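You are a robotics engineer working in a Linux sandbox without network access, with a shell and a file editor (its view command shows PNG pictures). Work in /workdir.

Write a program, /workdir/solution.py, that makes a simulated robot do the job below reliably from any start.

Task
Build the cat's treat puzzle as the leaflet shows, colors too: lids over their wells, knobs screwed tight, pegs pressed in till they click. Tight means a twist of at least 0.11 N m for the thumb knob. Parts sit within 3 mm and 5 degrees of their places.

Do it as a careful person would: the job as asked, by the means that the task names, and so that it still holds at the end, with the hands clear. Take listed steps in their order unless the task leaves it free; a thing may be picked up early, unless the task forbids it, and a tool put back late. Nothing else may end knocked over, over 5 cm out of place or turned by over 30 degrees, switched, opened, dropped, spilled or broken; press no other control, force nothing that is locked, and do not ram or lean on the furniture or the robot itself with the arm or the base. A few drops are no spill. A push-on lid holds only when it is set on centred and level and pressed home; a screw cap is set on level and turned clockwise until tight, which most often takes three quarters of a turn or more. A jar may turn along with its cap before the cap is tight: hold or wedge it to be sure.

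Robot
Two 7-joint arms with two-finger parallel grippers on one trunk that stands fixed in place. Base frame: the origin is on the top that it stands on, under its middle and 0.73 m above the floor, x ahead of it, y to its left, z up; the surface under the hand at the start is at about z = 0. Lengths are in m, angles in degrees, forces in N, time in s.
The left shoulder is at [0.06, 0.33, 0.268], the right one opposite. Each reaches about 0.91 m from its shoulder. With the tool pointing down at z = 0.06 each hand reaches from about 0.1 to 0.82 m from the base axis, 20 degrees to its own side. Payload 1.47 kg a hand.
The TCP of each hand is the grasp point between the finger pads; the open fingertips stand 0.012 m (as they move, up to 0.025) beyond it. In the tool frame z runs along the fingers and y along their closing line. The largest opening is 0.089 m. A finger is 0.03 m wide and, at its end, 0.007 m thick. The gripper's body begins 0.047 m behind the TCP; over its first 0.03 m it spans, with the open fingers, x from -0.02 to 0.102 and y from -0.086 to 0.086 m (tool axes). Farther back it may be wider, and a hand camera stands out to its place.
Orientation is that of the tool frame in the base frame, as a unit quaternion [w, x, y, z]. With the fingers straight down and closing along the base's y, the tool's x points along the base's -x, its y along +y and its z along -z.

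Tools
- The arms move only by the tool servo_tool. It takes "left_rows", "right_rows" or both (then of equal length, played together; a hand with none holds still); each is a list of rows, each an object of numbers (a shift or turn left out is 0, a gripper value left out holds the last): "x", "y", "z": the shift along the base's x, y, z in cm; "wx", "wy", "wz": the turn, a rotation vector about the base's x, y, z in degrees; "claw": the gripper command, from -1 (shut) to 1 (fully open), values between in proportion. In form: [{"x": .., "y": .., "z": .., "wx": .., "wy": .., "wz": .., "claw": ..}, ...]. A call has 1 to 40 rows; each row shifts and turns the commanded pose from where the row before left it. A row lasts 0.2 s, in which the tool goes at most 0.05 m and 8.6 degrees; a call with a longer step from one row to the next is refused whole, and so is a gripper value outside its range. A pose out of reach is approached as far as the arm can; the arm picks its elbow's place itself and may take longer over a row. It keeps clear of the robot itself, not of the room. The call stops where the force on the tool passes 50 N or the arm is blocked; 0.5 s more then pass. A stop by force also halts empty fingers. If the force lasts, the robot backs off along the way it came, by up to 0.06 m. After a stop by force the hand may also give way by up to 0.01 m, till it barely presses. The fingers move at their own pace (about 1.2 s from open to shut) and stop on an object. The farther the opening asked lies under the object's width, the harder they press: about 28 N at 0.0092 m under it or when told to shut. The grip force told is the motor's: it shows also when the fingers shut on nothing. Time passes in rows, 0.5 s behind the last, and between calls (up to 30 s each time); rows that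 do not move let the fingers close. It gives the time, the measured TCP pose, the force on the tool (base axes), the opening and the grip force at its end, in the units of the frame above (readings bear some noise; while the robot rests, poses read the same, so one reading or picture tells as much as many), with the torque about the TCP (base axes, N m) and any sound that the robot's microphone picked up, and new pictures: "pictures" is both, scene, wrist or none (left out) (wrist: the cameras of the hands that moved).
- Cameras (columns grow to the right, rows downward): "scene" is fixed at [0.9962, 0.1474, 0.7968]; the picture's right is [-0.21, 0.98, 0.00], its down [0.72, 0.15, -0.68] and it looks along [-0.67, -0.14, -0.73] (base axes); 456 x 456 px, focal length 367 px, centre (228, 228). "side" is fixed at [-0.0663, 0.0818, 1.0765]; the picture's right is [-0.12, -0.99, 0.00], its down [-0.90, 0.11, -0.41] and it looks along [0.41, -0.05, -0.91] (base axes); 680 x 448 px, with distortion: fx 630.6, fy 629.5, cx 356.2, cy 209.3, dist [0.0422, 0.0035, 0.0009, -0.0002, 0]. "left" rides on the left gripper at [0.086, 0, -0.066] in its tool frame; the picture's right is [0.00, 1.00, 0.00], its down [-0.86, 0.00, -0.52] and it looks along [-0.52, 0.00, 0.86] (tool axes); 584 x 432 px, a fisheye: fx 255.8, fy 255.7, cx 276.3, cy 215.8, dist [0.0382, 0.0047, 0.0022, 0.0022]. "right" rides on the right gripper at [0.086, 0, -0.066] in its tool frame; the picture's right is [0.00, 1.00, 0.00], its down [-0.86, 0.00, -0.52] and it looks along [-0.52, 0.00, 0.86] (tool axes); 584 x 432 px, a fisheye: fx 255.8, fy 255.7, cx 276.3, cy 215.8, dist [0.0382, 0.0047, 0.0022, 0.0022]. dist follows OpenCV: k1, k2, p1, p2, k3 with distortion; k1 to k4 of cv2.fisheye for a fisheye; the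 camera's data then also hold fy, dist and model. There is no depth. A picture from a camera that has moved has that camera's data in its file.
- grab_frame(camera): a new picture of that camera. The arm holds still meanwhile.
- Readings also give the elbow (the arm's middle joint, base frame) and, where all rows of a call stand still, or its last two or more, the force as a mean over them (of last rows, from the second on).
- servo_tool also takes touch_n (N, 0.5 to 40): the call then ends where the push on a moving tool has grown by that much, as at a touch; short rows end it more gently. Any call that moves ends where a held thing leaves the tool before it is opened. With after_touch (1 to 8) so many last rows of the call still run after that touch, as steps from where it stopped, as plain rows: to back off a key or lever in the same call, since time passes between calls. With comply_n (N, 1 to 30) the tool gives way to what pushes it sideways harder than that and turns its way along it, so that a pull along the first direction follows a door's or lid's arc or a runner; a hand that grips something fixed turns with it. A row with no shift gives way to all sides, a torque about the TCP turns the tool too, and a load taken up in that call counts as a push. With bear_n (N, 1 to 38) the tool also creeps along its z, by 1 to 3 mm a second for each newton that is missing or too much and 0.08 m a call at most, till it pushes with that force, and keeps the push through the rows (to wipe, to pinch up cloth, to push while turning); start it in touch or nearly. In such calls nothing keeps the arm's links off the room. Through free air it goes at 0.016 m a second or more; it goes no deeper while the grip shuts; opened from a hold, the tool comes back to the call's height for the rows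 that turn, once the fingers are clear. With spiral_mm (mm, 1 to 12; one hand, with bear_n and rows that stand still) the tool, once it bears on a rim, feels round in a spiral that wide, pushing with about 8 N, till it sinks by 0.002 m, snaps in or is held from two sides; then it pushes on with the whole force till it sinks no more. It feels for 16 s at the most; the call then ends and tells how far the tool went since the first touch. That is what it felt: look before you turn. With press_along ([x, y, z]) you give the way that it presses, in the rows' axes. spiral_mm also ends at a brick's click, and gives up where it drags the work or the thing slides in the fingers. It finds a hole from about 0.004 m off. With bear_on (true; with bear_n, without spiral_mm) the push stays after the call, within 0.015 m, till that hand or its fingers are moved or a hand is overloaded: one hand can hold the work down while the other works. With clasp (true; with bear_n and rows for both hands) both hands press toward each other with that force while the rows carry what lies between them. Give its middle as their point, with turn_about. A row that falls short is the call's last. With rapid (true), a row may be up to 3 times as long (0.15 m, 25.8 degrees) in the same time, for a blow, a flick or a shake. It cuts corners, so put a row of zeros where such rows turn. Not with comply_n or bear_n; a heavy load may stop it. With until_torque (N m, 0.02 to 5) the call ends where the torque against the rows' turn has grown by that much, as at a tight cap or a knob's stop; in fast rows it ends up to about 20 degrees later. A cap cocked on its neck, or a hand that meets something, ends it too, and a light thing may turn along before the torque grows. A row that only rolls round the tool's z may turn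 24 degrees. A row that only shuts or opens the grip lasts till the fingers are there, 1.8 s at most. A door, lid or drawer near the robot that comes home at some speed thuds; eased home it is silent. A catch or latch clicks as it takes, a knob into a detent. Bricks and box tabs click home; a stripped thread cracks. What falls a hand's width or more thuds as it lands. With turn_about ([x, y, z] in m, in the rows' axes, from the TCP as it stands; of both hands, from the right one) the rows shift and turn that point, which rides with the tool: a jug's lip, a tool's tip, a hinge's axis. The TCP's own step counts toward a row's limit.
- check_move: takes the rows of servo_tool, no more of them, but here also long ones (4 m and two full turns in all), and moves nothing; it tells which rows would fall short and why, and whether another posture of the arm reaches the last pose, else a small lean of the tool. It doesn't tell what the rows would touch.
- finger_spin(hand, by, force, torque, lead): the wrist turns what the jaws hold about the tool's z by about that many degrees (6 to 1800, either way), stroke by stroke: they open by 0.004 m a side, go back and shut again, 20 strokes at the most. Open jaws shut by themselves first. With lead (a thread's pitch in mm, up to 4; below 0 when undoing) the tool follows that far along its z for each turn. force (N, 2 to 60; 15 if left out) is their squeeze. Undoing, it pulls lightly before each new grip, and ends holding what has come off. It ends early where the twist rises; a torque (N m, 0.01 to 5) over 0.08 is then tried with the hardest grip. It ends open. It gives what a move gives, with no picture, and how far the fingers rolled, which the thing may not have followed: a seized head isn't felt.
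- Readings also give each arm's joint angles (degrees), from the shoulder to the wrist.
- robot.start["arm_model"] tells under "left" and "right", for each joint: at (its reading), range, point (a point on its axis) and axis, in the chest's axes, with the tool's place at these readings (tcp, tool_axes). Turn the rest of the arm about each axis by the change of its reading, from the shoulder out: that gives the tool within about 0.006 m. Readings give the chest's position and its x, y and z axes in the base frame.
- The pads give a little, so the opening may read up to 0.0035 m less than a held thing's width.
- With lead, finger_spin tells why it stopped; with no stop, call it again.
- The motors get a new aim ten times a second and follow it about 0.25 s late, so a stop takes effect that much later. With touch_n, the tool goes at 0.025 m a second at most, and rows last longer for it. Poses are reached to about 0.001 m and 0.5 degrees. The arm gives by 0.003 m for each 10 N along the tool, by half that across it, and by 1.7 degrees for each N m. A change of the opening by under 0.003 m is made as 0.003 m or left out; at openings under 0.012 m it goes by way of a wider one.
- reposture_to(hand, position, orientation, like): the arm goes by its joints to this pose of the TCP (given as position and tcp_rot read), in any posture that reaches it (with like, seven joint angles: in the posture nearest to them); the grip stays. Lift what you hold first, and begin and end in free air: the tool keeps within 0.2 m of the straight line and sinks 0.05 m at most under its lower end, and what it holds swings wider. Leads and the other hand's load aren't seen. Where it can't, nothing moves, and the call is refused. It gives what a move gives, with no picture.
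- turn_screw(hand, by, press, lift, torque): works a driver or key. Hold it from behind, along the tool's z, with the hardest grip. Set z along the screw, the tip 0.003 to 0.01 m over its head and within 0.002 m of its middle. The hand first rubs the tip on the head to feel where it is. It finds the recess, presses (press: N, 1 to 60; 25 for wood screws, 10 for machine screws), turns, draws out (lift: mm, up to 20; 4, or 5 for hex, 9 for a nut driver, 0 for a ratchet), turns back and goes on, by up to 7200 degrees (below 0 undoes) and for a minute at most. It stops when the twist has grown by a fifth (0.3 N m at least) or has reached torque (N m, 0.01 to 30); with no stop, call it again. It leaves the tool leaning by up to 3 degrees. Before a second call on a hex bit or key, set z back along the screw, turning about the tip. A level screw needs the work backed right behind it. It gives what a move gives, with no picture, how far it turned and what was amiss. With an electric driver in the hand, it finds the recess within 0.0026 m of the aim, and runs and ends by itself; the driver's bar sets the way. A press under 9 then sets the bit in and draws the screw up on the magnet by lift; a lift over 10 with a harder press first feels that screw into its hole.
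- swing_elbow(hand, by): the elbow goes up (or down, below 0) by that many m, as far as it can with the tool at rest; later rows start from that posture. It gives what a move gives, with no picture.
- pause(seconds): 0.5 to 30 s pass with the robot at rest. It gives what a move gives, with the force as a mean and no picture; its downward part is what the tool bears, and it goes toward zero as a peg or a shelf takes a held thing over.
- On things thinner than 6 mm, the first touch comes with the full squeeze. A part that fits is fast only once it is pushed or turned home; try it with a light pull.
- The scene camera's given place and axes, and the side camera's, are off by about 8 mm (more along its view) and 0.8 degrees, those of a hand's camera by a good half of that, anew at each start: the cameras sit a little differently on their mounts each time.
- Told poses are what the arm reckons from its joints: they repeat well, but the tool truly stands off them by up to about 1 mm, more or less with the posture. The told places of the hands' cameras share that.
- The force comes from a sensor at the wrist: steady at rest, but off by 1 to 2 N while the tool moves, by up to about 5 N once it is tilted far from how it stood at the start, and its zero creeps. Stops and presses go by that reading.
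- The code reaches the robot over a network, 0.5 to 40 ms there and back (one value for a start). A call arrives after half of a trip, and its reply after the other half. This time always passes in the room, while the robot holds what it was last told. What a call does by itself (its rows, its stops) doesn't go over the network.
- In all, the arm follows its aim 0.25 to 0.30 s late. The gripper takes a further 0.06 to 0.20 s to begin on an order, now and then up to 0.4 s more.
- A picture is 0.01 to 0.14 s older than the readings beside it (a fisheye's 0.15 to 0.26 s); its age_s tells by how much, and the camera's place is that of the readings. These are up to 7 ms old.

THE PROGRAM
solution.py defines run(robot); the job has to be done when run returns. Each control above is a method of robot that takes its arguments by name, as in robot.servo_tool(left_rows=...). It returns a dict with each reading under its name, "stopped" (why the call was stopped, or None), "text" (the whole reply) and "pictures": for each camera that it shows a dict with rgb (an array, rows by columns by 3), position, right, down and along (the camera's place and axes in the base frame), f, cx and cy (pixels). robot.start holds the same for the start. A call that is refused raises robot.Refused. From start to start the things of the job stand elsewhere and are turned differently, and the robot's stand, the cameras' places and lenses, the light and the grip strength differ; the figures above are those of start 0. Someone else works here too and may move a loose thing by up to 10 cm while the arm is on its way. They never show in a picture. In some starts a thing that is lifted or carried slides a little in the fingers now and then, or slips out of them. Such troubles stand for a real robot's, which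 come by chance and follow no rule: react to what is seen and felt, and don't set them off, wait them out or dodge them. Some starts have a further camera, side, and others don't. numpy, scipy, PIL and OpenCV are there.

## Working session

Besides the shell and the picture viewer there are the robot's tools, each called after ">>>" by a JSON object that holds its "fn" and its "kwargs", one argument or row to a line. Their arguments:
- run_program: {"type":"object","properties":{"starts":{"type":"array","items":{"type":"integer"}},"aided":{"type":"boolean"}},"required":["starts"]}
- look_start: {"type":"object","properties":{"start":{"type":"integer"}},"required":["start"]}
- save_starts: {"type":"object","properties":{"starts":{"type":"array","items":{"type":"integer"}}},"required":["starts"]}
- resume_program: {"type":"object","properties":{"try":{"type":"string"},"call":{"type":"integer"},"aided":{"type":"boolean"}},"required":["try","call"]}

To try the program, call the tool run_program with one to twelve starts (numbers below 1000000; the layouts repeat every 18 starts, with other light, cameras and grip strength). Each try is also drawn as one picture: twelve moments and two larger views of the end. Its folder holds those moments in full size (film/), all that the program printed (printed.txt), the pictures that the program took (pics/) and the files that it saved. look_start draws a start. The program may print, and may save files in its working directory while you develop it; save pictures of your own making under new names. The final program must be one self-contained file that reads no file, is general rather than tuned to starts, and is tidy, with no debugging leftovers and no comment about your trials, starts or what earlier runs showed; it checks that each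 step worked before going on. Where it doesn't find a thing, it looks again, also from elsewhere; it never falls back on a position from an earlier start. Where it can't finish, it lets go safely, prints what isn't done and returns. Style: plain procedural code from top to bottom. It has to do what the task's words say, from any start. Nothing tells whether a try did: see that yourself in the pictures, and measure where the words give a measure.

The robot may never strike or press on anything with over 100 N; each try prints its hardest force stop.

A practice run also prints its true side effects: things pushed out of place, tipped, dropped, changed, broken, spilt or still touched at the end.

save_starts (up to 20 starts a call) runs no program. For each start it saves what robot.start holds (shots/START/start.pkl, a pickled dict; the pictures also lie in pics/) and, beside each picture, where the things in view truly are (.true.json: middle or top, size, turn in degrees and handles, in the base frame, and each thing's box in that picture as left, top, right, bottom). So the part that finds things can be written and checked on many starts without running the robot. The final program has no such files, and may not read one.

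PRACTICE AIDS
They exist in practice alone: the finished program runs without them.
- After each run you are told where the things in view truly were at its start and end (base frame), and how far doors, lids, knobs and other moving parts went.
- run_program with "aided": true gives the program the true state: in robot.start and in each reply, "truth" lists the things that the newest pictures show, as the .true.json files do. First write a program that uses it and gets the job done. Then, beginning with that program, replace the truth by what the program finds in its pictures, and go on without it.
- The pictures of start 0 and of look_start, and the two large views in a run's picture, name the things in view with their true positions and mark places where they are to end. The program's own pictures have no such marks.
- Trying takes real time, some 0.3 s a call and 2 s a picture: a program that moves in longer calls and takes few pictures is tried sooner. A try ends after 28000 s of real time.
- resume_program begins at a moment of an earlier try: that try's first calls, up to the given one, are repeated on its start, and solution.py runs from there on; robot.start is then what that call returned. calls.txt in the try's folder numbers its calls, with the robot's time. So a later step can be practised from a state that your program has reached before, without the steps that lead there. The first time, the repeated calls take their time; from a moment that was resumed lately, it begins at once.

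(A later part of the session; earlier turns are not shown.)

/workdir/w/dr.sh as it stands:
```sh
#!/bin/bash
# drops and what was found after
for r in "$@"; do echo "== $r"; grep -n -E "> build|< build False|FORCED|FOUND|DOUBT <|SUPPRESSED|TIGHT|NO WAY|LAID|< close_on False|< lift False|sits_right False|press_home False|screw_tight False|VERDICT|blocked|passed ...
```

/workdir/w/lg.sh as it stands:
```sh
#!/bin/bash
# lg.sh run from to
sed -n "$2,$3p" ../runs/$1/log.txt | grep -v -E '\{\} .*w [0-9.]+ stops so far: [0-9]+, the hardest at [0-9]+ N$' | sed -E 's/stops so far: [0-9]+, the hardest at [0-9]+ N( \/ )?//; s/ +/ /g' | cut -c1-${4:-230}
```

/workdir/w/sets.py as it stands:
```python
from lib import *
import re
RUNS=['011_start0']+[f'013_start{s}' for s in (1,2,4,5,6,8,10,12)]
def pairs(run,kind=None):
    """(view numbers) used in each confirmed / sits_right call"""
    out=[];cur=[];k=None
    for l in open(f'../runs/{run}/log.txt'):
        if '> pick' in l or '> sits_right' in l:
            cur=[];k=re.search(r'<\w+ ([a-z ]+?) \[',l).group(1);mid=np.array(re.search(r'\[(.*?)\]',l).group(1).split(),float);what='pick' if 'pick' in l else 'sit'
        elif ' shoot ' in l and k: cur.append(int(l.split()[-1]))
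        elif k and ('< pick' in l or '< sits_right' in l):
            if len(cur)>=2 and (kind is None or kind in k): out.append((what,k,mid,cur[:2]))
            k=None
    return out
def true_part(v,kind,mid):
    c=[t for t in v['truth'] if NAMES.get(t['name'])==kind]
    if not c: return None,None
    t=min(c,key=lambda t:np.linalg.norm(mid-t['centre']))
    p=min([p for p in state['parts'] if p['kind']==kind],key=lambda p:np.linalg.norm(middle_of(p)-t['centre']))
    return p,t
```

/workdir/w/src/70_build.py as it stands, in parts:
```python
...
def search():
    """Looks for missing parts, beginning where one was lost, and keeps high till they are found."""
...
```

>>> {"fn": "run_program", "kwargs": {
  "starts": [1501,1502,1504,1403,1405,1410,1205],
  "aided": true
}}

```text
start 1501: the program ran to its end; ended at 1589 s after 812 calls; force stops 0; side effects: none; picture: runs/018_start1501/film.png
truly, at the start (base frame, m): treat cup middle [0.233, 0.282, 0.028], turned -48.0 degrees; treat cup middle [0.186, 0.421, 0.028], turned -61.0 degrees; treat cup middle [0.202, 0.197, 0.028], turned -127.0 degrees; swivel lid middle [0.556, -0.229, 0.013], turned 137.0 degrees; swivel lid middle [0.34, -0.342, 0.015], turned 63.0 degrees; forked post middle [0.475, 0.35, 0.059], turned -90.0 degrees; forked post middle [0.475, 0.28, 0.059], turned -90.0 degrees; tipping drum middle [0.505, 0.435, 0.045], turned -84.0 degrees; tall peg middle [0.509, -0.16, 0.018], turned -171.0 degrees; short peg middle [0.432, -0.195, 0.018], turned 166.0 degrees; short peg middle [0.511, -0.297, 0.018], turned 166.0 degrees; tall peg middle [0.435, -0.256, 0.018], turned -164.0 degrees; thumb knob middle [0.314, -0.207, 0.019], turned 116.0 degrees; thumb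 knob middle [0.256, -0.247, 0.019], turned -56.0 degrees; puzzle base middle [0.365, 0.05, 0.033], turned -90.0 degrees; blue project board middle [0.36, 0.05, 0.013], turned -90.0 degrees
truly, at the end (base frame, m): treat cup middle [0.302, 0.149, 0.039], turned -35.0 degrees; treat cup middle [0.302, 0.07, 0.039], turned 134.0 degrees; treat cup middle [0.303, -0.01, 0.039], turned -123.0 degrees; swivel lid middle [0.366, 0.051, 0.04], turned -92.0 degrees; swivel lid middle [0.366, 0.148, 0.04], turned -92.0 degrees; forked post middle [0.433, 0.082, 0.07], turned -90.0 degrees; forked post middle [0.433, 0.162, 0.07], turned -90.0 degrees; tipping drum middle [0.433, 0.123, 0.096], turned -90.0 degrees; tall peg middle [0.437, 0.01, 0.056], turned -3.0 degrees; short peg middle [0.405, -0.03, 0.047], turned -177.0 degrees; short peg middle [0.437, -0.07, 0.047], turned -168.0 degrees; tall peg middle [0.37, -0.069, 0.056], turned -156.0 degrees; thumb knob middle [0.366, 0.172, 0.057], turned -87.0 degrees; thumb knob middle [0.367, 0.075, 0.057], turned -17.0 degrees; red shorts middle [0.303, -0.529, 0.034], its own corners (two of the hem, then the upper outer ends) [[0.258, -0.519, 0.001], [0.267, -0.648, 0.001], [0.371, -0.648, 0.005], [0.397, -0.499, 0.002]], the middle of its top edge [0.324, -0.605, 0.001], 18% lying open; address label middle [0.24, 0.56, 0.077], turned -90.0 degrees

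start 1502: the program ran to its end; ended at 823 s after 306 calls; force stops 0; side effects: none; picture: runs/018_start1502/film.png
truly, at the start (base frame, m): treat cup middle [0.26, 0.246, 0.028], turned 83.0 degrees; treat cup middle [0.301, 0.316, 0.028], turned -11.0 degrees; treat cup middle [0.207, 0.416, 0.028], turned -112.0 degrees; swivel lid middle [0.552, -0.194, 0.014], turned -1.0 degrees; swivel lid middle [0.387, -0.289, 0.015], turned 161.0 degrees; forked post middle [0.475, 0.35, 0.059], turned -90.0 degrees; forked post middle [0.475, 0.28, 0.059], turned -90.0 degrees; tipping drum middle [0.386, 0.331, 0.045], turned -70.0 degrees; tall peg middle [0.415, -0.14, 0.018], turned 91.0 degrees; short peg middle [0.346, -0.368, 0.013], turned -132.0 degrees; short peg middle [0.435, -0.212, 0.018], turned 167.0 degrees; tall peg middle [0.555, -0.229, 0.015], turned 52.0 degrees; thumb knob middle [0.196, -0.055, 0.019], turned -68.0 degrees; thumb knob middle [0.306, -0.321, 0.019], turned -76.0 degrees; puzzle base middle [0.365, 0.05, 0.033], turned -90.0 degrees; blue project board middle [0.36, 0.05, 0.013], turned -90.0 degrees
truly, at the end (base frame, m): treat cup middle [0.26, 0.246, 0.028], turned 83.0 degrees; treat cup middle [0.301, 0.316, 0.028], turned -11.0 degrees; treat cup middle [0.207, 0.416, 0.028], turned -112.0 degrees; swivel lid middle [0.37, 0.051, 0.04], turned -81.0 degrees; swivel lid middle [0.363, 0.149, 0.04], turned -99.0 degrees; forked post middle [0.475, 0.35, 0.059], turned -90.0 degrees; forked post middle [0.475, 0.28, 0.059], turned -90.0 degrees; tipping drum middle [0.386, 0.331, 0.045], turned -70.0 degrees; tall peg middle [0.415, -0.14, 0.018], turned 91.0 degrees; short peg middle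 [0.346, -0.369, 0.012], turned -133.0 degrees; short peg middle [0.435, -0.212, 0.018], turned 167.0 degrees; tall peg middle [0.585, -0.179, 0.009], turned 62.0 degrees; thumb knob middle [0.366, 0.172, 0.057], turned -114.0 degrees; thumb knob middle [0.366, 0.075, 0.057], turned -101.0 degrees; red shorts middle [0.303, -0.529, 0.034], its own corners (two of the hem, then the upper outer ends) [[0.258, -0.519, 0.001], [0.267, -0.648, 0.001], [0.371, -0.648, 0.005], [0.397, -0.499, 0.002]], the middle of its top edge [0.324, -0.605, 0.001], 18% lying open; address label middle [0.24, 0.56, 0.077], turned -90.0 degrees
Not done: a lid was not seen to be over its well.

start 1504: the program ran to its end; ended at 870 s after 321 calls; force stops 1, the hardest at 50 N; side effects: none; picture: runs/018_start1504/film.png
truly, at the start (base frame, m): treat cup middle [0.189, 0.264, 0.028], turned 174.0 degrees; treat cup middle [0.236, 0.399, 0.028], turned -20.0 degrees; treat cup middle [0.15, 0.071, 0.028], turned -23.0 degrees; swivel lid middle [0.315, -0.242, 0.015], turned 162.0 degrees; swivel lid middle [0.357, -0.325, 0.015], turned 41.0 degrees; forked post middle [0.425, 0.3, 0.059], turned -90.0 degrees; forked post middle [0.425, 0.23, 0.059], turned -90.0 degrees; tipping drum middle [0.347, 0.301, 0.045], turned -90.0 degrees; tall peg middle [0.473, 0.078, 0.018], turned 47.0 degrees; short peg middle [0.521, -0.336, 0.009], turned 14.0 degrees; short peg middle [0.486, -0.253, 0.018], turned 129.0 degrees; tall peg middle [0.517, -0.464, 0.009], turned -72.0 degrees; thumb knob middle [0.179, -0.199, 0.019], turned -164.0 degrees; thumb knob middle [0.235, -0.335, 0.019], turned 149.0 degrees; puzzle base middle [0.315, 0.0, 0.033],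 turned -90.0 degrees; treat puzzle leaflet middle [0.607, 0.0, 0.133], turned -90.0 degrees
truly, at the end (base frame, m): treat cup middle [0.189, 0.264, 0.028], turned 174.0 degrees; treat cup middle [0.236, 0.399, 0.028], turned -20.0 degrees; treat cup middle [0.15, 0.071, 0.028], turned -23.0 degrees; swivel lid middle [0.322, 0.005, 0.04], turned -81.0 degrees; swivel lid middle [0.321, 0.102, 0.04], turned -82.0 degrees; forked post middle [0.425, 0.3, 0.059], turned -90.0 degrees; forked post middle [0.425, 0.23, 0.059], turned -90.0 degrees; tipping drum middle [0.347, 0.301, 0.045], turned -90.0 degrees; tall peg middle [0.474, 0.079, 0.018], turned 52.0 degrees; short peg middle [0.521, -0.336, 0.009], turned 14.0 degrees; short peg middle [0.486, -0.253, 0.018], turned 129.0 degrees; tall peg middle [0.517, -0.464, 0.009], turned -72.0 degrees; thumb knob middle [0.318, 0.126, 0.057], turned 51.0 degrees; thumb knob middle [0.318, 0.029, 0.057], turned -144.0 degrees; address label middle [0.19, 0.51, 0.077], turned -90.0 degrees; label feeder middle [0.216, 0.51, 0.04], turned -90.0 degrees
Not done: a lid was not seen to be over its well.

start 1403: the program ran to its end; ended at 1218 s after 527 calls; force stops 0; side effects: none; picture: runs/018_start1403/film.png
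truly, at the start (base frame, m): treat cup middle [0.212, 0.23, 0.028], turned 18.0 degrees; treat cup middle [0.229, 0.408, 0.026], turned -113.0 degrees; treat cup middle [0.201, 0.149, 0.028], turned -33.0 degrees; swivel lid middle [0.346, -0.228, 0.015], turned -69.0 degrees; swivel lid middle [0.418, -0.365, 0.015], turned -154.0 degrees; forked post middle [0.475, 0.3, 0.059], turned -90.0 degrees; forked post middle [0.475, 0.23, 0.059], turned -90.0 degrees; tipping drum middle [0.327, 0.261, 0.045], turned 141.0 degrees; tall peg middle [0.493, -0.009, 0.018], turned -175.0 degrees; short peg middle [0.439, -0.278, 0.018], turned 170.0 degrees; short peg middle [0.53, -0.285, 0.018], turned 107.0 degrees; tall peg middle [0.524, -0.382, 0.018], turned 96.0 degrees; thumb knob middle [0.191, -0.086, 0.019], turned 36.0 degrees; thumb knob middle [0.299, -0.372, 0.019], turned 46.0 degrees; puzzle base middle [0.365, 0.0, 0.033], turned -90.0 degrees; blue project board middle [0.36, 0.0, 0.013], turned -90.0 degrees
truly, at the end (base frame, m): treat cup middle [0.303, 0.101, 0.039], turned 149.0 degrees; treat cup middle [0.303, 0.02, 0.039], turned -145.0 degrees; treat cup middle [0.303, -0.059, 0.039], turned 0.0 degrees; swivel lid middle [0.367, 0.001, 0.04], turned -90.0 degrees; swivel lid middle [0.367, 0.098, 0.04], turned -90.0 degrees; forked post middle [0.475, 0.3, 0.059], turned -90.0 degrees; forked post middle [0.475, 0.23, 0.059], turned -90.0 degrees; tipping drum middle [0.327, 0.261, 0.045], turned 141.0 degrees; tall peg middle [0.493, -0.009, 0.018], turned -175.0 degrees; short peg middle [0.439, -0.278, 0.018], turned 170.0 degrees; short peg middle [0.53, -0.285, 0.018], turned 107.0 degrees; tall peg middle [0.524, -0.382, 0.018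], turned 96.0 degrees; thumb knob middle [0.367, 0.122, 0.057], turned 75.0 degrees; thumb knob middle [0.367, 0.025, 0.057], turned -127.0 degrees; address label middle [0.24, 0.51, 0.077], turned -90.0 degrees; label feeder middle [0.266, 0.51, 0.04], turned -90.0 degrees

start 1405: the program ran to its end; ended at 1107 s after 443 calls; force stops 0; side effects: none; picture: runs/018_start1405/film.png
truly, at the start (base frame, m): treat cup middle [0.142, 0.159, 0.028], turned 174.0 degrees; treat cup middle [0.198, 0.327, 0.028], turned 10.0 degrees; treat cup middle [0.171, 0.082, 0.028], turned -59.0 degrees; swivel lid middle [0.325, -0.229, 0.015], turned -90.0 degrees; swivel lid middle [0.366, -0.412, 0.013], turned -96.0 degrees; forked post middle [0.425, 0.3, 0.059], turned -90.0 degrees; forked post middle [0.425, 0.23, 0.059], turned -90.0 degrees; tipping drum middle [0.346, 0.368, 0.045], turned -21.0 degrees; tall peg middle [0.405, -0.177, 0.018], turned 118.0 degrees; short peg middle [0.55, -0.325, 0.009], turned -155.0 degrees; short peg middle [0.284, -0.304, 0.018], turned 155.0 degrees; tall peg middle [0.371, -0.33, 0.018], turned 124.0 degrees; thumb knob middle [0.263, -0.24, 0.019], turned -49.0 degrees; thumb knob middle [0.22, -0.394, 0.019], turned 23.0 degrees; puzzle base middle [0.315, 0.0, 0.033], turned -90.0 degrees; blue project board middle [0.31, 0.0, 0.013], turned -90.0 degrees
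truly, at the end (base frame, m): treat cup middle [0.251, 0.099, 0.039], turned -57.0 degrees; treat cup middle [0.252, 0.02, 0.039], turned 178.0 degrees; treat cup middle [0.252, -0.06, 0.039], turned -34.0 degrees; swivel lid middle [0.317, 0.098, 0.04], turned -89.0 degrees; swivel lid middle [0.317, 0.001, 0.04], turned -90.0 degrees; forked post middle [0.425, 0.3, 0.059], turned -90.0 degrees; forked post middle [0.425, 0.23, 0.059], turned -90.0 degrees; tipping drum middle [0.346, 0.368, 0.045], turned -21.0 degrees; tall peg middle [0.404, -0.175, 0.018], turned 118.0 degrees; short peg middle [0.55, -0.325, 0.009], turned -155.0 degrees; short peg middle [0.281, -0.303, 0.018], turned 157.0 degrees; tall peg middle [0.37, -0.328, 0.018], turned 125.0 degrees; thumb knob middle [0.316, 0.122, 0.057], turned -79.0 degrees; thumb knob middle [0.316, 0.025, 0.057], turned -24.0 degrees; address label middle [0.19, 0.51, 0.077], turned -90.0 degrees; label feeder middle [0.216, 0.51, 0.04], turned -90.0 degrees

start 1410: the program ran to its end; ended at 1056 s after 457 calls; force stops 0; side effects: none; picture: runs/018_start1410/film.png
truly, at the start (base frame, m): treat cup middle [0.218, 0.038, 0.028], turned 48.0 degrees; treat cup middle [0.197, 0.316, 0.028], turned 135.0 degrees; treat cup middle [0.285, 0.386, 0.028], turned 70.0 degrees; swivel lid middle [0.375, -0.179, 0.015], turned -90.0 degrees; swivel lid middle [0.34, -0.325, 0.015], turned -157.0 degrees; forked post middle [0.475, 0.35, 0.059], turned -90.0 degrees; forked post middle [0.475, 0.28, 0.059], turned -90.0 degrees; tipping drum middle [0.393, 0.32, 0.045], turned -90.0 degrees; tall peg middle [0.517, 0.028, 0.018], turned 128.0 degrees; short peg middle [0.441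, -0.285, 0.018], turned 98.0 degrees; short peg middle [0.523, -0.304, 0.018], turned -179.0 degrees; tall peg middle [0.588, -0.348, 0.009], turned 174.0 degrees; thumb knob middle [0.232, -0.194, 0.019], turned -15.0 degrees; thumb knob middle [0.22, -0.292, 0.019], turned -88.0 degrees; puzzle base middle [0.365, 0.05, 0.033], turned -90.0 degrees; blue project board middle [0.36, 0.05, 0.013], turned -90.0 degrees
truly, at the end (base frame, m): treat cup middle [0.301, 0.15, 0.039], turned -116.0 degrees; treat cup middle [0.303, 0.07, 0.039], turned -16.0 degrees; treat cup middle [0.303, -0.01, 0.039], turned -11.0 degrees; swivel lid middle [0.366, 0.148, 0.04], turned -89.0 degrees; swivel lid middle [0.367, 0.051, 0.04], turned -88.0 degrees; forked post middle [0.475, 0.35, 0.059], turned -90.0 degrees; forked post middle [0.475, 0.28, 0.059], turned -90.0 degrees; tipping drum middle [0.393, 0.32, 0.045], turned -90.0 degrees; tall peg middle [0.515, 0.028, 0.018], turned -177.0 degrees; short peg middle [0.439, -0.285, 0.018], turned 172.0 degrees; short peg middle [0.523, -0.301, 0.018], turned 100.0 degrees; tall peg middle [0.588, -0.348, 0.009], turned 174.0 degrees; thumb knob middle [0.366, 0.172, 0.057], turned 11.0 degrees; thumb knob middle [0.366, 0.075, 0.057], turned -21.0 degrees; red shorts middle [0.304, -0.529, 0.034], its own corners (two of the hem, then the upper outer ends) [[0.258, -0.519, 0.001], [0.267, -0.648, 0.001], [0.371, -0.647, 0.005], [0.397, -0.499, 0.002]], the middle of its top edge [0.324, -0.605, 0.001], 18% lying open; address label middle [0.24, 0.56, 0.077], turned -90.0 degrees

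start 1205: the program ran to its end; ended at 1407 s after 847 calls; force stops 0; side effects: none; picture: runs/018_start1205/film.png
truly, at the start (base frame, m): treat cup middle [0.212, 0.23, 0.028], turned 18.0 degrees; treat cup middle [0.229, 0.408, 0.026], turned -113.0 degrees; treat cup middle [0.201, 0.149, 0.028], turned -33.0 degrees; swivel lid middle [0.346, -0.228, 0.015], turned -69.0 degrees; swivel lid middle [0.418, -0.365, 0.015], turned -154.0 degrees; forked post middle [0.475, 0.3, 0.059], turned -90.0 degrees; forked post middle [0.475, 0.23, 0.059], turned -90.0 degrees; tipping drum middle [0.327, 0.261, 0.045], turned 141.0 degrees; tall peg middle [0.493, -0.009, 0.018], turned -175.0 degrees; short peg middle [0.439, -0.278, 0.018], turned 170.0 degrees; short peg middle [0.53, -0.285, 0.018], turned 107.0 degrees; tall peg middle [0.524, -0.382, 0.018], turned 96.0 degrees; thumb knob middle [0.191, -0.086, 0.019], turned 36.0 degrees; thumb knob middle [0.299, -0.372, 0.019], turned 46.0 degrees; puzzle base middle [0.365, 0.0, 0.033], turned -90.0 degrees; blue project board middle [0.36, 0.0, 0.013], turned -90.0 degrees
truly, at the end (base frame, m): treat cup middle [0.212, 0.23, 0.028], turned 18.0 degrees; treat cup middle [0.229, 0.411, 0.026], turned -112.0 degrees; treat cup middle [0.201, 0.149, 0.028], turned -33.0 degrees; swivel lid middle [0.346, -0.228, 0.015], turned -69.0 degrees; swivel lid middle [0.419, -0.364, 0.015], turned -154.0 degrees; forked post middle [0.433, 0.033, 0.07], turned -90.0 degrees; forked post middle [0.433, 0.113, 0.07], turned -180.0 degrees; tipping drum middle [0.433, 0.075, 0.105], turned 89.0 degrees; tall peg middle [0.493, -0.009, 0.018], turned -175.0 degrees; short peg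 middle [0.439, -0.278, 0.018], turned 170.0 degrees; short peg middle [0.53, -0.284, 0.018], turned 107.0 degrees; tall peg middle [0.524, -0.382, 0.018], turned 96.0 degrees; thumb knob middle [0.191, -0.086, 0.019], turned 36.0 degrees; thumb knob middle [0.299, -0.372, 0.019], turned 46.0 degrees; address label middle [0.24, 0.51, 0.077], turned -90.0 degrees; label feeder middle [0.266, 0.51, 0.04], turned -90.0 degrees
Not done: the white drum at [0.068 0.072] on the base.
```

```bash
cd /workdir/w; for r in 1501 1502 1504; do echo == $r; n=$(grep -n "> drag_lid" ../runs/018_start$r/log.txt | head -1 | cut -d: -f1); ./lg.sh 018_start$r $n 9999 170 | grep -v -E "rims|shoot|measure_base True|< drag_lid" | cut -c1-150 | head -42; done
```

```text
== 1501
 548 1208.3 > drag_lid (left,<teal lid [0.3719 0.1491 0.0409] tilt0.1 yaw102.2>,-12.190293056541236)
 551 1213.7 * servo_tool left {'touch_n': 2} [0.3756 0.1331 0.0708] F [0.7 0.9 1.1] w 0.0 stopped in row 6 (left hand): TOUCH
 552 1216.3 * servo_tool left {'bear_n': 4} [0.3682 0.1319 0.0707] F [2.4 1.8 4.1] w 0.0 
 557 1222.8 swing_of -5.18396228812577
 557 1222.8 > drag_lid (left,<teal lid [0.3648 0.1488 0.0411] tilt0.1 yaw84.9>,5.18396228812577)
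 560 1228.8 * servo_tool left {'touch_n': 2} [0.3638 0.1326 0.0706] F [0.4 1.1 0.7] w 0.0 stopped in row 6 (left hand): TOUCH
 561 1231.0 * servo_tool left {'bear_n': 4} [0.3673 0.1322 0.0708] F [-1.2 1.6 3.2] w 0.0 
 566 1238.1 swing_of -1.6521057937947603
 566 1238.1 < close_lid True cpu2.9 
 566 1238.1 > close_lid (<teal lid [0.367 0.0513 0.0409] tilt0.1 yaw90.1>)
 569 1241.5 swing_of 4.2841553699466886
 569 1241.5 > drag_lid (left,<teal lid [0.3691 0.0518 0.0413] tilt0.1 yaw94.3>,-4.2841553699466886)
 572 1247.3 * servo_tool left {'touch_n': 2} [0.3695 0.0357 0.0709] F [0.8 0.7 0.5] w 0.0 stopped in row 6 (left hand): TOUCH
 573 1249.5 * servo_tool left {'bear_n': 4} [0.3687 0.0356 0.071 ] F [2.4 0.7 3.7] w 0.0 
 578 1256.2 swing_of -2.490292926294927
 578 1256.2 < close_lid True cpu1.7 
 578 1256.2 best_grasp right <green tall peg [ 0.4347 -0.2552 0.0179] tilt89.2 yaw-163.9> <move w0.067 c2.35 room3.3 op0.079> [[ 0.4241 -0.2584 0.0301
 578 1256.2 best_grasp left <green tall peg [0.3676 0.2519 0.0187] tilt90.5 yaw157.0> <pass w0.018 c0.03 room7.4 op0.030> [[0.3655 0.247 0.0367] tilt0
 578 1256.2 > pick (left,<green tall peg [0.3676 0.2519 0.0187] tilt90.5 yaw157.0>,<step tall peg green [ 0.072 -0.04 -0.012]>,<pass w0.018 c0.03 room
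 581 1261.8 fit best_fit [0.62] 31 moved [ 1.1 0.3 -0.1] [-0.4 0.5 -0.4]
 581 1261.8 fit best_fit [0.48] 17 moved [ 1.9 -1.4 -2.3] [-7.8 3.9 -4.9]
 581 1261.8 fit confirmed [0.59] 29 moved [ 1.5 -0.1 0.1] [ 0. -0. 0.7]
 581 1261.8 confirmed True <green tall peg [0.3702 0.2521 0.0161] tilt90.0 yaw157.3>
 581 1261.8 best_grasp left <green tall peg [0.3702 0.2521 0.0161] tilt90.0 yaw157.3> <pass w0.018 c0.16 room6.9 op0.030> [[0.368 0.247 0.0361] tilt0.
 584 1266.4 fit best_fit [0.61 0.67] 67 moved [-2.1 -0. 3.1] [-1.8 -3.9 -0.3]
 584 1266.4 fit best_fit [0.45 0.45] 31 moved [-3.1 -2.8 3. ] [-0.9 5.5 -0.8]
 584 1266.4 fit confirmed [0.29 0.67] 38 moved [0.3 0.8 0.3] [-0. 0. -0.2]
 584 1266.4 confirmed True <green tall peg [0.3681 0.2521 0.0192] tilt90.2 yaw156.9>
 584 1266.4 best_grasp left <green tall peg [0.3681 0.2521 0.0192] tilt90.2 yaw156.9> <pass w0.018 c0.00 room8.0 op0.030> [[0.3659 0.247 0.0373] tilt0
 584 1266.4 > close_on (left,<green tall peg [0.3681 0.2521 0.0192] tilt90.2 yaw156.9>,<pass w0.018 c0.00 room8.0 op0.030>)
 588 1271.8 * servo_tool left {'touch_n': 4} [0.3665 0.2461 0.0368] F [0.5 0.3 0. ] w 0.03 
 589 1273.2 < close_on True cpu0.0 grip [27.3213 -0. 17.4402] axis [-1. 0.0003 0.0034] x [0.0005 0.9984 0.0565]
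 589 1273.2 > lift (left,0.025)
 590 1274.8 < lift True cpu0.0 
 590 1274.8 < pick <pass w0.018 c0.00 room8.0 op0.030> cpu0.5 
 590 1274.8 > hand_over (left)
 594 1285.5 fit fitted_across [0.48] 25 moved [ 0.2 0.1 -0.4] [ 0. -0. -0.]
 594 1285.5 fit fitted_across [0.48] 25 moved [ 0.2 0.1 -0.4] [-0. -0. -0.]
 594 1285.5 measure_grip True grip [27.4397 0.1306 17.5723] axis [-1. -0. 0.0036] x [0.0002 0.9984 0.0565]
 597 1291.5 fit fitted_across [0.42] 9 moved [-1.3 -0.8 -0.5] [-0. 0. 0.]
 597 1291.5 fit fitted_across [0.3] 3 moved [-0.9 -1.2 -2.7] [-0. 0. 0.]
 597 1291.5 > close_on (right,<green tall peg [0.3792 0.2908 0.0776] tilt45.1 yaw22.2>,<build w0.018 c0.00 room0.0 op0.032>)
== 1502
 184 608.4 > drag_lid (left,<teal lid [0.3667 0.1476 0.0398] tilt0.2 yaw90.0>,-57.20406056488065)
 187 615.6 * servo_tool left {'touch_n': 2} [0.3664 0.1325 0.0706] F [ 0.1 -0.1 0.3] w 0.0 stopped in row 6 (left hand): TOUCH
 188 620.4 * servo_tool left {'bear_n': 4} [0.3329 0.1501 0.0704] F [ 0.8 -1.4 2. ] w 0.0 
 190 623.5 > drag_lid (left,<teal lid [0.3668 0.0506 0.0401] tilt0.2 yaw90.0>,87.41764760780947)
 193 629.4 * servo_tool left {'touch_n': 2} [0.3666 0.035 0.0707] F [-0.1 0.3 1.1] w 0.0 stopped in row 6 (left hand): TOUCH
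 194 635.5 * servo_tool left {'bear_n': 4} [0.4065 0.0722 0.0588] F [-0.4 -1.7 3.5] w 0.0 
 196 638.4 > close_lid (<teal lid [0.3667 0.1476 0.0398] tilt0.2 yaw90.0>)
 199 641.4 swing_of -20.930569626542933
 199 641.4 > drag_lid (left,<teal lid [0.3578 0.1491 0.0398] tilt0.2 yaw69.1>,20.930569626542933)
 202 648.1 * servo_tool left {'touch_n': 2} [0.3526 0.1337 0.0706] F [0.4 0.3 0.6] w 0.0 stopped in row 5 (left hand): TOUCH
 203 651.1 * servo_tool left {'bear_n': 4} [0.3661 0.131 0.0706] F [-1.8 0.2 3.3] w 0.0 
 208 657.6 swing_of -16.834866024501025
 208 657.6 > drag_lid (left,<teal lid [0.359 0.1491 0.0398] tilt0.0 yaw73.1>,16.834866024501025)
 211 664.1 * servo_tool left {'touch_n': 2} [0.3541 0.1331 0.0708] F [0. 0.1 0.4] w 0.0 stopped in row 6 (left hand): TOUCH
 212 666.9 * servo_tool left {'bear_n': 4} [0.3657 0.132 0.0707] F [-2.4 1.1 6. ] w 0.0 
 217 673.4 swing_of -13.057657882154729
 217 673.4 > drag_lid (left,<teal lid [0.3606 0.1485 0.0397] tilt0.0 yaw77.0>,13.057657882154729)
 220 679.7 * servo_tool left {'touch_n': 2} [0.3569 0.1323 0.0707] F [0.3 0.2 0.2] w 0.0 stopped in row 5 (left hand): TOUCH
 221 682.2 * servo_tool left {'bear_n': 4} [0.3656 0.1319 0.0707] F [-2.1 0.3 3.3] w 0.0 
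 226 688.5 swing_of -10.087134678689893
 226 688.5 > drag_lid (left,<teal lid [0.3622 0.1483 0.0399] tilt0.2 yaw79.8>,10.087134678689893)
 229 695.1 * servo_tool left {'touch_n': 2} [0.3599 0.132 0.0707] F [0.1 0.4 0.8] w 0.0 stopped in row 6 (left hand): TOUCH
 230 697.5 * servo_tool left {'bear_n': 4} [0.3668 0.1319 0.0707] F [-1.5 1.2 3.5] w 0.0 
 235 704.0 swing_of -9.476098031411482
 235 704.0 > drag_lid (left,<teal lid [0.3621 0.1483 0.0398] tilt0.2 yaw80.6>,9.476098031411482)
 238 709.6 * servo_tool left {'touch_n': 2} [0.3594 0.1318 0.0706] F [0.1 0.3 0.7] w 0.0 stopped in row 6 (left hand): TOUCH
 239 711.9 * servo_tool left {'bear_n': 4} [0.3657 0.1315 0.0705] F [-1.4 0. 3.2] w 0.0 
 244 718.4 swing_of -9.818049284120463
 244 718.4 > drag_lid (left,<teal lid [0.3623 0.1485 0.0402] tilt0.2 yaw80.1>,9.818049284120463)
 247 724.4 * servo_tool left {'touch_n': 2} [0.3599 0.1328 0.0706] F [0.1 0.2 0.6] w 0.0 stopped in row 6 (left hand): TOUCH
 248 726.7 * servo_tool left {'bear_n': 4} [0.3666 0.132 0.0707] F [-1.8 0.1 3.2] w 0.0 
 250 729.8 < close_lid False cpu5.4 
 250 729.8 > close_lid (<teal lid [0.3663 0.0511 0.0401] tilt0.2 yaw90.0>)
 253 732.9 swing_of 10.089368272071056
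 253 732.9 > drag_lid (left,<teal lid [0.3705 0.0514 0.0395] tilt0.2 yaw100.0>,-10.089368272071056)
 256 738.2 * servo_tool left {'touch_n': 2} [0.3732 0.0359 0.0705] F [0.2 0.2 0.6] w 0.0 stopped in row 6 (left hand): TOUCH
 257 740.6 * servo_tool left {'bear_n': 4} [0.3681 0.0352 0.0707] F [2.8 1.5 4.1] w 0.0 
 262 746.9 swing_of 7.52066121992317
 262 746.9 > drag_lid (left,<teal lid [0.3698 0.051 0.0399] tilt0.1 yaw97.4>,-7.52066121992317)
 265 752.7 * servo_tool left {'touch_n': 2} [0.3725 0.0353 0.0705] F [0.8 0.6 0.1] w 0.0 stopped in row 5 (left hand): TOUCH
 266 754.8 * servo_tool left {'bear_n': 4} [0.3686 0.0349 0.0707] F [2.6 0.3 3.8] w 0.0 
 271 762.2 swing_of 7.798555493531694
== 1504
 199 656.9 > drag_lid (left,<teal lid [0.3176 0.0013 0.04 ] tilt0.1 yaw89.8>,52.85295957521615)
 202 664.7 * servo_tool left {'touch_n': 2} [ 0.3177 -0.015 0.0703] F [ 0.8 0.2 -0.1] w 0.0 stopped in row 5 (left hand): TOUCH
 203 669.2 * servo_tool left {'bear_n': 4} [0.3506 0.0009 0.0702] F [-0.7 -1. 3. ] w 0.0 
 205 672.0 > drag_lid (left,<teal lid [0.3179 0.0983 0.0401] tilt0.1 yaw89.8>,49.69634846260905)
 208 677.5 * servo_tool left {'touch_n': 2} [0.3183 0.082 0.0701] F [0.6 0.5 0. ] w 0.0 stopped in row 6 (left hand): TOUCH
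 209 681.9 * servo_tool left {'bear_n': 4} [0.349 0.0958 0.0701] F [ 0.3 -0.8 2.7] w 0.0 
 211 684.9 > close_lid (<teal lid [0.3176 0.0013 0.04 ] tilt0.1 yaw89.8>)
 214 688.2 swing_of 13.778994314141471
 214 688.2 > drag_lid (left,<teal lid [0.3223 0.0022 0.0403] tilt0.1 yaw103.5>,-13.778994314141471)
 217 694.4 * servo_tool left {'touch_n': 2} [ 0.3252 -0.0125 0.0702] F [0.5 0.4 0.6] w 0.0 stopped in row 6 (left hand): TOUCH
 218 696.9 * servo_tool left {'bear_n': 4} [ 0.3175 -0.0142 0.07 ] F [2.8 1. 3.1] w 0.0 
 223 703.6 swing_of 9.249251692025211
 223 703.6 > drag_lid (left,<teal lid [0.3206 0.0018 0.0407] tilt0.1 yaw98.9>,-9.249251692025211)
 226 710.6 * servo_tool left {'touch_n': 2} [ 0.3236 -0.0147 0.0703] F [ 0.6 0.5 -0.1] w 0.0 stopped in row 6 (left hand): TOUCH
 227 712.9 * servo_tool left {'bear_n': 4} [ 0.3184 -0.0151 0.0702] F [2.9 0.4 3.5] w 0.0 
 232 720.2 swing_of 9.446238765059718
 232 720.2 > drag_lid (left,<teal lid [0.3208 0.0015 0.0404] tilt0.1 yaw99.2>,-9.446238765059718)
 235 726.5 * servo_tool left {'touch_n': 2} [ 0.323 -0.0149 0.0702] F [ 0.5 0.3 -0.6] w 0.0 stopped in row 5 (left hand): TOUCH
 236 728.8 * servo_tool left {'bear_n': 4} [ 0.3184 -0.0147 0.0702] F [2.3 0.4 3.9] w 0.0 
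 241 735.8 swing_of 9.717686542873366
 241 735.8 > drag_lid (left,<teal lid [0.3205 0.0017 0.0406] tilt0.0 yaw99.6>,-9.717686542873366)
 244 741.9 * servo_tool left {'touch_n': 2} [ 0.3236 -0.0144 0.0704] F [ 0.4 0.2 -0.6] w 0.0 stopped in row 5 (left hand): TOUCH
 245 744.2 * servo_tool left {'bear_n': 4} [ 0.3186 -0.0144 0.0701] F [3. 0.2 3.2] w 0.0 
 250 751.6 swing_of 10.002888194380205
 250 751.6 > drag_lid (left,<teal lid [0.3207 0.0015 0.0404] tilt0.1 yaw99.7>,-10.002888194380205)
 253 757.2 * servo_tool left {'touch_n': 2} [ 0.3231 -0.0132 0.0701] F [-0.8 1. 4. ] w 0.0 stopped in row 6 (left hand): TOUCH
 254 759.5 * servo_tool left {'bear_n': 4} [ 0.3179 -0.0149 0.0702] F [2.9 0.7 3.9] w 0.0 
 255 760.4 * servo_tool left {} [ 0.317 -0.0144 0.0703] F [ 0.5 -0.1 -0.7] w 0.0 stopped in row 2 (left hand): the force on the tool passed its limit 
 259 766.2 swing_of 10.675075413106924
 259 766.2 > drag_lid (left,<teal lid [0.3217 0.0056 0.0403] tilt0.1 yaw100.4>,-10.675075413106924)
 262 772.2 * servo_tool left {'touch_n': 2} [ 0.3248 -0.01 0.0702] F [0.5 0.4 0.1] w 0.0 stopped in row 5 (left hand): TOUCH
 263 774.5 * servo_tool left {'bear_n': 4} [ 0.3188 -0.0112 0.0703] F [2.8 0.6 3.6] w 0.0 
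 265 777.3 < close_lid False cpu5.1 
 265 777.3 > close_lid (<teal lid [0.3178 0.1022 0.0405] tilt0.1 yaw89.7>)
 268 780.2 swing_of 14.380653427852621
 268 780.2 > drag_lid (left,<teal lid [0.3233 0.1028 0.0403] tilt0.0 yaw104.2>,-14.380653427852621)
 271 785.5 * servo_tool left {'touch_n': 2} [0.3276 0.0876 0.0702] F [ 0.3 0.1 -0.1] w 0.0 stopped in row 6 (left hand): TOUCH
 272 788.0 * servo_tool left {'bear_n': 4} [0.3185 0.0856 0.0703] F [2.7 1.1 3.8] w 0.0 
 277 795.0 swing_of 10.674556086639598
 277 795.0 > drag_lid (left,<teal lid [0.3218 0.1021 0.0405] tilt0.0 yaw100.4>,-10.674556086639598)
 280 801.4 * servo_tool left {'touch_n': 2} [0.3256 0.087 0.0703] F [ 0.2 0.4 -0.2] w 0.0 stopped in row 6 (left hand): TOUCH
 281 803.7 * servo_tool left {'bear_n': 4} [0.319 0.0851 0.0701] F [2.6 1.1 3.1] w 0.0 
```

```bash
cd /workdir/w; ./dr.sh 018_start1205 | head -50; grep -n -E "VERDICT" ../runs/018_start*/log.txt | cut -c1-200
```

```text
== 018_start1205
   76: FORCED DROP <brown post [0.457 0.180 0.113] tilt0.2 yaw90.3>
   84: FOUND <brown post [0.471 0.219 0.066] tilt1.3 yaw92.5> 0.41
140: > build (<step post brown [ 0.068 0
   163: FORCED DROP <brown post [0.475 0.299 0.188] tilt0.4 yaw91.7>
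   171: FOUND <brown post [0.525 0.321 0.024] tilt103.9 yaw118.6> 0.52
236: > build (<step drum white [0.068 0.
   274: FORCED DROP <white drum [0.404 0.123 0.174 ] tilt0.1 yaw103.5>
   282: FOUND <white drum [0.438 0.177 0.031] tilt85.2 yaw98.0> 0.49
   401: < sits_right False  
   402: DOUBT <white drum [0.433 0.072 0.094] tilt0.1 yaw89.8>
   408: FOUND <white drum [0.432 0.068 0.103] tilt9.8 yaw89.3> 0.54
   499: < sits_right False  
   500: DOUBT <white drum [0.433 0.071 0.094] tilt0.0 yaw89.8>
   506: FOUND <white drum [0.434 0.074 0.104] tilt9.5 yaw89.9> 0.58
   597: < sits_right False  
   598: DOUBT <white drum [0.432 0.071 0.094] tilt0.0 yaw89.8>
   604: FOUND <white drum [0.434 0.073 0.104] tilt9.6 yaw89.0> 0.58
   694: < sits_right False  
   695: DOUBT <white drum [0.433 0.071 0.094] tilt0.0 yaw89.9>
   701: FOUND <white drum [0.433 0.073 0.104] tilt6.2 yaw90.0> 0.47
   790: < sits_right False  
   791: DOUBT <white drum [0.432 0.072 0.094] tilt0.0 yaw89.8>
   797: FOUND <white drum [0.432 0.074 0.104] tilt9.9 yaw90.1> 0.59
   887: < sits_right False  
   888: DOUBT <white drum [0.433 0.071 0.094] tilt0.0 yaw89.8>
   894: FOUND <white drum [0.433 0.075 0.104] tilt9.6 yaw90.2> 0.58
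   984: < sits_right False  
   985: DOUBT <white drum [0.432 0.072 0.094] tilt0.0 yaw89.8>
   987: < build False  
988: > build (<step drum white [0.068 0.
   993: FOUND <white drum [0.434 0.073 0.104] tilt9.7 yaw88.9> 0.58
   1083: < sits_right False  
   1084: DOUBT <white drum [0.432 0.072 0.094] tilt0.0 yaw89.8>
   1090: FOUND <white drum [0.434 0.073 0.104] tilt9.7 yaw89.2> 0.59
   1180: < sits_right False  
   1181: DOUBT <white drum [0.433 0.072 0.094] tilt0.0 yaw89.8>
   1187: FOUND <white drum [0.434 0.074 0.104] tilt9.3 yaw89.5> 0.54
   1278: < sits_right False  
   1279: DOUBT <white drum [0.433 0.072 0.094] tilt0.0 yaw89.9>
   1285: FOUND <white drum [0.433 0.074 0.104] tilt9.0 yaw90.2> 0.54
   1375: < sits_right False  
   1376: DOUBT <white drum [0.433 0.072 0.094] tilt0.0 yaw89.8>
   1382: FOUND <white drum [0.434 0.074 0.104] tilt9.5 yaw89.7> 0.59
   1472: < sits_right False  
   1473: DOUBT <white drum [0.433 0.072 0.094] tilt0.0 yaw89.9>
   1479: FOUND <white drum [0.434 0.074 0.104] tilt9.8 yaw89.6> 0.59
   1569: < sits_right False  
   1570: DOUBT <white drum [0.433 0.072 0.094] tilt0.1 yaw89.8>
   1576: FOUND <white drum [0.434 0.075 0.104] tilt9.9 yaw89.3> 0.56
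../runs/018_start1205/log.txt:1767: 847 1407.4 VERDICT BAD ['post [-0.1  0.4  0. ] tilt0 dy-90', 'drum [-0.   2.4  9. ] tilt10 dy-1'] ['drum']
../runs/018_start1403/log.txt:866: 527 1217.8 VERDICT OK [] []
../runs/018_start1405/log.txt:739: 443 1107.0 VERDICT OK [] []
../runs/018_start1410/log.txt:753: 457 1056.1 VERDICT OK [] []
../runs/018_start1501/log.txt:1297: 810 1588.6 VERDICT OK [] []
../runs/018_start1502/log.txt:384: 306  822.8 VERDICT BAD ['lid [-3.7  1.2  0. ] tilt0 dy-9', 'lid [3.3 0.2 0. ] tilt0 dy9'] []
../runs/018_start1504/log.txt:417: 321  869.5 VERDICT BAD ['lid [ 3.2 -0.3  0. ] tilt0 dy8', 'lid [ 4.6 -0.3  0. ] tilt0 dy9'] []
```

```bash
cd /workdir/w; ./lg.sh 018_start1205 84 139 150 | grep -v -E "rims|height_over"; sed -n 1,30p t59.py
```

```text
 86 148.9 FOUND <brown post [0.4713 0.2199 0.0662] tilt1.3 yaw92.5> 0.41
 86 148.9 < search None cpu2.1 
 86 148.9 best_grasp left <brown post [0.4755 0.2996 0.0589] tilt1.0 yaw89.7> <build w0.02 c0.07 room10.0 op0.032> [[0.4748 0.2998 0.0998] tilt1.0 yaw
 86 148.9 best_grasp left <brown post [0.4713 0.2199 0.0662] tilt1.3 yaw92.5> <build w0.02 c0.06 room10.0 op0.032> [[0.4722 0.2201 0.1072] tilt1.3 yaw
 86 148.9 > pick (left,<brown post [0.4713 0.2199 0.0662] tilt1.3 yaw92.5>,<step post brown [ 0.068 0.112 -0.014]>,<build w0.02 c0.06 room10.0 op0.032
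 89 155.2 shoot left 24
 89 155.2 fit best_fit [0.49] 19 moved [ 2.9 3.1 -0.6] [ -1.1 -0.6 -11.1]
 89 155.2 fit best_fit [0.52] 20 moved [ 3.4 3.9 -0.7] [ -1.7 -0.4 -11.8]
 89 155.2 fit confirmed [0.42] 14 moved [ 4.2 6.8 -0. ] [-0. -0. -6.6]
 89 155.2 confirmed True <brown post [0.4742 0.2229 0.0655] tilt1.4 yaw81.4>
 89 155.2 best_grasp left <brown post [0.4742 0.2229 0.0655] tilt1.4 yaw81.4> <build w0.02 c0.04 room10.0 op0.032> [[0.4748 0.2238 0.1065] tilt1.4 yaw
 92 160.1 shoot left 25
 92 160.1 fit best_fit [0.53 0.49] 46 moved [-2.5 -3.8 -2.4] [ 1.2 -0.8 8.8]
 92 160.1 fit best_fit [0.55 0.52] 50 moved [-2.6 -3.8 0.7] [ 1.1 -0.9 9. ]
 92 160.1 fit confirmed [0.49 0.45] 37 moved [ 0.1 0.1 -0. ] [-0. -0. -0.3]
 92 160.1 confirmed True <brown post [0.4716 0.2191 0.0663] tilt0.3 yaw-179.7>
 92 160.1 best_grasp left <brown post [0.4716 0.2191 0.0663] tilt0.3 yaw-179.7> <build w0.02 c0.03 room10.0 op0.032> [[0.4715 0.2192 0.1073] tilt0.3 y
 92 160.1 > close_on (left,<brown post [0.4716 0.2191 0.0663] tilt0.3 yaw-179.7>,<build w0.02 c0.03 room10.0 op0.032>)
 94 164.5 * servo_tool left {'touch_n': 4} [0.471 0.2195 0.1071] F [-0.1 0.1 0.1] w 0.032 
 95 165.8 < close_on True cpu0.0 grip [ 0.0798 0. 91.7367] axis [ 0.002 -0.0025 -1. ] x [-1. -0.0023 -0.002 ]
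 95 165.8 > lift (left,0.025)
 96 167.4 < lift True cpu0.0 
 96 167.4 < pick <build w0.02 c0.03 room10.0 op0.032> cpu0.5 
 96 167.4 > set_in (left,<step post brown [ 0.068 0.112 -0.014]>)
 96 167.4 > line_up (left,<step post brown [ 0.068 0.112 -0.014]>)
 99 172.2 shoot left 26
 99 172.2 fit fitted_across [0.34] 10 moved [-0.5 3.3 2.6] [ 0.1 -0.1 -0. ]
 99 172.2 fit fitted_across [0.38] 17 moved [-0.5 1.2 0.9] [ 4.1 -0.1 0. ]
 99 172.2 measure_grip True grip [-1.6099 0.2008 90.4396] axis [ 0.0031 -0.0012 -1. ] x [-1. -0.0025 -0.0031]
 99 172.2 measure_base True [0.3642 0.0001 0.0341] [ 0.03 0.02 -0.24]
 102 175.2 < line_up [[ 0.068 0.112 -0.014] tilt180.0 yaw-90.0] cpu0.4 
 102 175.2 > lower_in (left,[[ 0.068 0.112 -0.014] tilt180.0 yaw-90.0],<step post brown [ 0.068 0.112 -0.014]>)
 103 177.3 * servo_tool left {'touch_n': 4} [0.4329 0.1112 0.1068] F [ 0.2 0.6 -0.2] w 0.0199 
 103 177.3 < lower_in True cpu0.0 
 105 180.2 > sits_right (left,<brown post [0.4327 0.1118 0.0701] tilt0.0 yaw89.8>)
 107 181.3 shoot left 27
 110 186.0 shoot left 28
 110 186.0 measure_base True [0.3646 0.0004 0.0341] [ 0.03 0.02 -0.2 ]
 110 186.0 fit sits_right [0.4 0.52] 41 moved [-1.2 -0.9 -0. ] [-0. -0. 5.3]
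 110 186.0 fit best_fit [0.43 0.51] 43 moved [-1. -0.8 -2.6] [ 0.1 -0.2 4. ]
 110 186.0 fit best_fit [0.6 0.55] 69 moved [-0.4 -0.4 -2.5] [-0.2 -0.3 0.6]
 113 189.6 shoot left 29
 113 189.6 measure_base True [0.3648 0.0001 0.0343] [ 0.03 0.03 -0.16]
 113 189.6 fit sits_right [0.41 0.51 0.27] 42 moved [-0.9 -0.4 -0. ] [ 0. -0. 2.5]
 113 189.6 fit best_fit [0.44 0.5 0.26] 43 moved [-0.6 -0.2 -3.1] [-0.2 -0.2 1.1]
 113 189.6 fit best_fit [0.59 0.53 0.38] 75 moved [-0.4 -0. -2.8] [-0.3 -0.3 -0.2]
 113 189.6 < sits_right True cpu0.7 
 113 189.6 < set_in True cpu1.1 
 113 189.6 < build True cpu4.5 
from sets import *
import sys
ims=[];lab=[]
run,kind=sys.argv[1],sys.argv[2]
for n in map(int,sys.argv[3].split(',')):
    v=loadview(run,n);asat(v)
    for h in state['held']: follow(h)
    ps=[p for p in state['parts'] if p['kind']==kind]
    p=min(ps,key=lambda p:np.linalg.norm(middle_of(p)-v['pose'][0]-0.15*v['pose'][1][:,2])-any(p is q for q in state['held'].values()))
    t=true_part(v,kind,middle_of(p))[1]
    print(n,middle_of(p).round(4),round(tilt_of(p['pose'][1][:,2]),1),round(heading(p['pose'][1][:,0]),1),t and (t['centre'],t['tilt'],t['yaw']))
    ims+=[shown(v,p,105,1.4)];lab+=[n]
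mont(ims,4,'v.png',1,lab)
```

```bash
cd /workdir/w; cat > t72.py <<'EOF'
import glob,re,collections
R=collections.defaultdict(list)
for f in sorted(glob.glob('../runs/01[5-9]*/log.txt')+glob.glob('../runs/02*/log.txt')):
    L=open(f).read().split('\n');kind=None
    for i,l in enumerate(L):
        m=re.search(r'> (pick|sits_right) \(\w+,<\w+ ([a-z ]+) \[.*?tilt([\d.]+)',l)
        if m: where,kind,tilt=m.group(1),m.group(2),float(m.group(3))
        m=re.search(r'fit best_fit \[(.*?)\] (-?\d+)',l)
        if m and 'fit best_fit' not in L[i-1] and kind in('post','cup','knob') and tilt<20:
            e=[];j=i
            while 'fit best_fit' in L[j] and len(e)<2: e.append(int(re.search(r'\] (-?\d+) moved',L[j]).group(1)));j+=1
            if len(e)==2: R[where,kind,len(m.group(1).split())].append(e[0]-e[1])
for k,v in sorted(R.items()): print(k,len(v),sorted(v)[:22],'med',sorted(v)[len(v)//2])
EOF
python3 t72.py; python3 t59.py 018_start1205 post 24,25,26,28
```

```text
('pick', 'cup', 1) 36 [-28, -15, 11, 22, 23, 24, 25, 28, 29, 31, 31, 31, 31, 32, 32, 33, 34, 34, 34, 34, 34, 35] med 34
('pick', 'cup', 2) 32 [15, 31, 37, 45, 49, 50, 53, 54, 55, 59, 60, 60, 60, 61, 61, 63, 64, 64, 65, 66, 70, 71] med 64
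('pick', 'knob', 1) 34 [0, 0, 1, 1, 1, 2, 2, 2, 2, 2, 2, 2, 3, 3, 3, 3, 3, 3, 3, 3, 3, 3] med 3
('pick', 'knob', 2) 33 [2, 2, 3, 4, 4, 4, 5, 5, 5, 5, 5, 5, 6, 6, 6, 6, 6, 6, 6, 6, 6, 7] med 6
('pick', 'post', 1) 14 [-3, -2, -1, 1, 2, 3, 4, 5, 6, 7, 7, 8, 9, 9] med 5
('pick', 'post', 2) 14 [-19, -8, -4, 1, 3, 9, 10, 11, 14, 21, 22, 22, 23, 23] med 11
('sits_right', 'cup', 2) 21 [35, 48, 49, 50, 52, 54, 56, 57, 61, 62, 64, 65, 66, 67, 69, 70, 72, 74, 75, 75, 77] med 64
('sits_right', 'knob', 2) 17 [3, 4, 4, 4, 5, 5, 6, 6, 6, 7, 7, 7, 8, 8, 8, 8, 10] med 6
('sits_right', 'post', 2) 7 [-26, 16, 18, 21, 22, 25, 27] med 21
('sits_right', 'post', 3) 2 [-32, 31] med 31
24 [0.4713 0.2199 0.0662] 1.3 92.5 ([0.472, 0.22, 0.073], 0, -89.0)
25 [0.4742 0.2229 0.0655] 1.4 81.4 ([0.472, 0.22, 0.073], 0, -89.0)
26 [0.435  0.1099 0.0958] 0.4 89.5 ([0.435, 0.11, 0.103], 1, 179.0)
28 [0.4327 0.1118 0.0701] 0.0 89.8 ([0.433, 0.112, 0.07], 0, 180.0)
```

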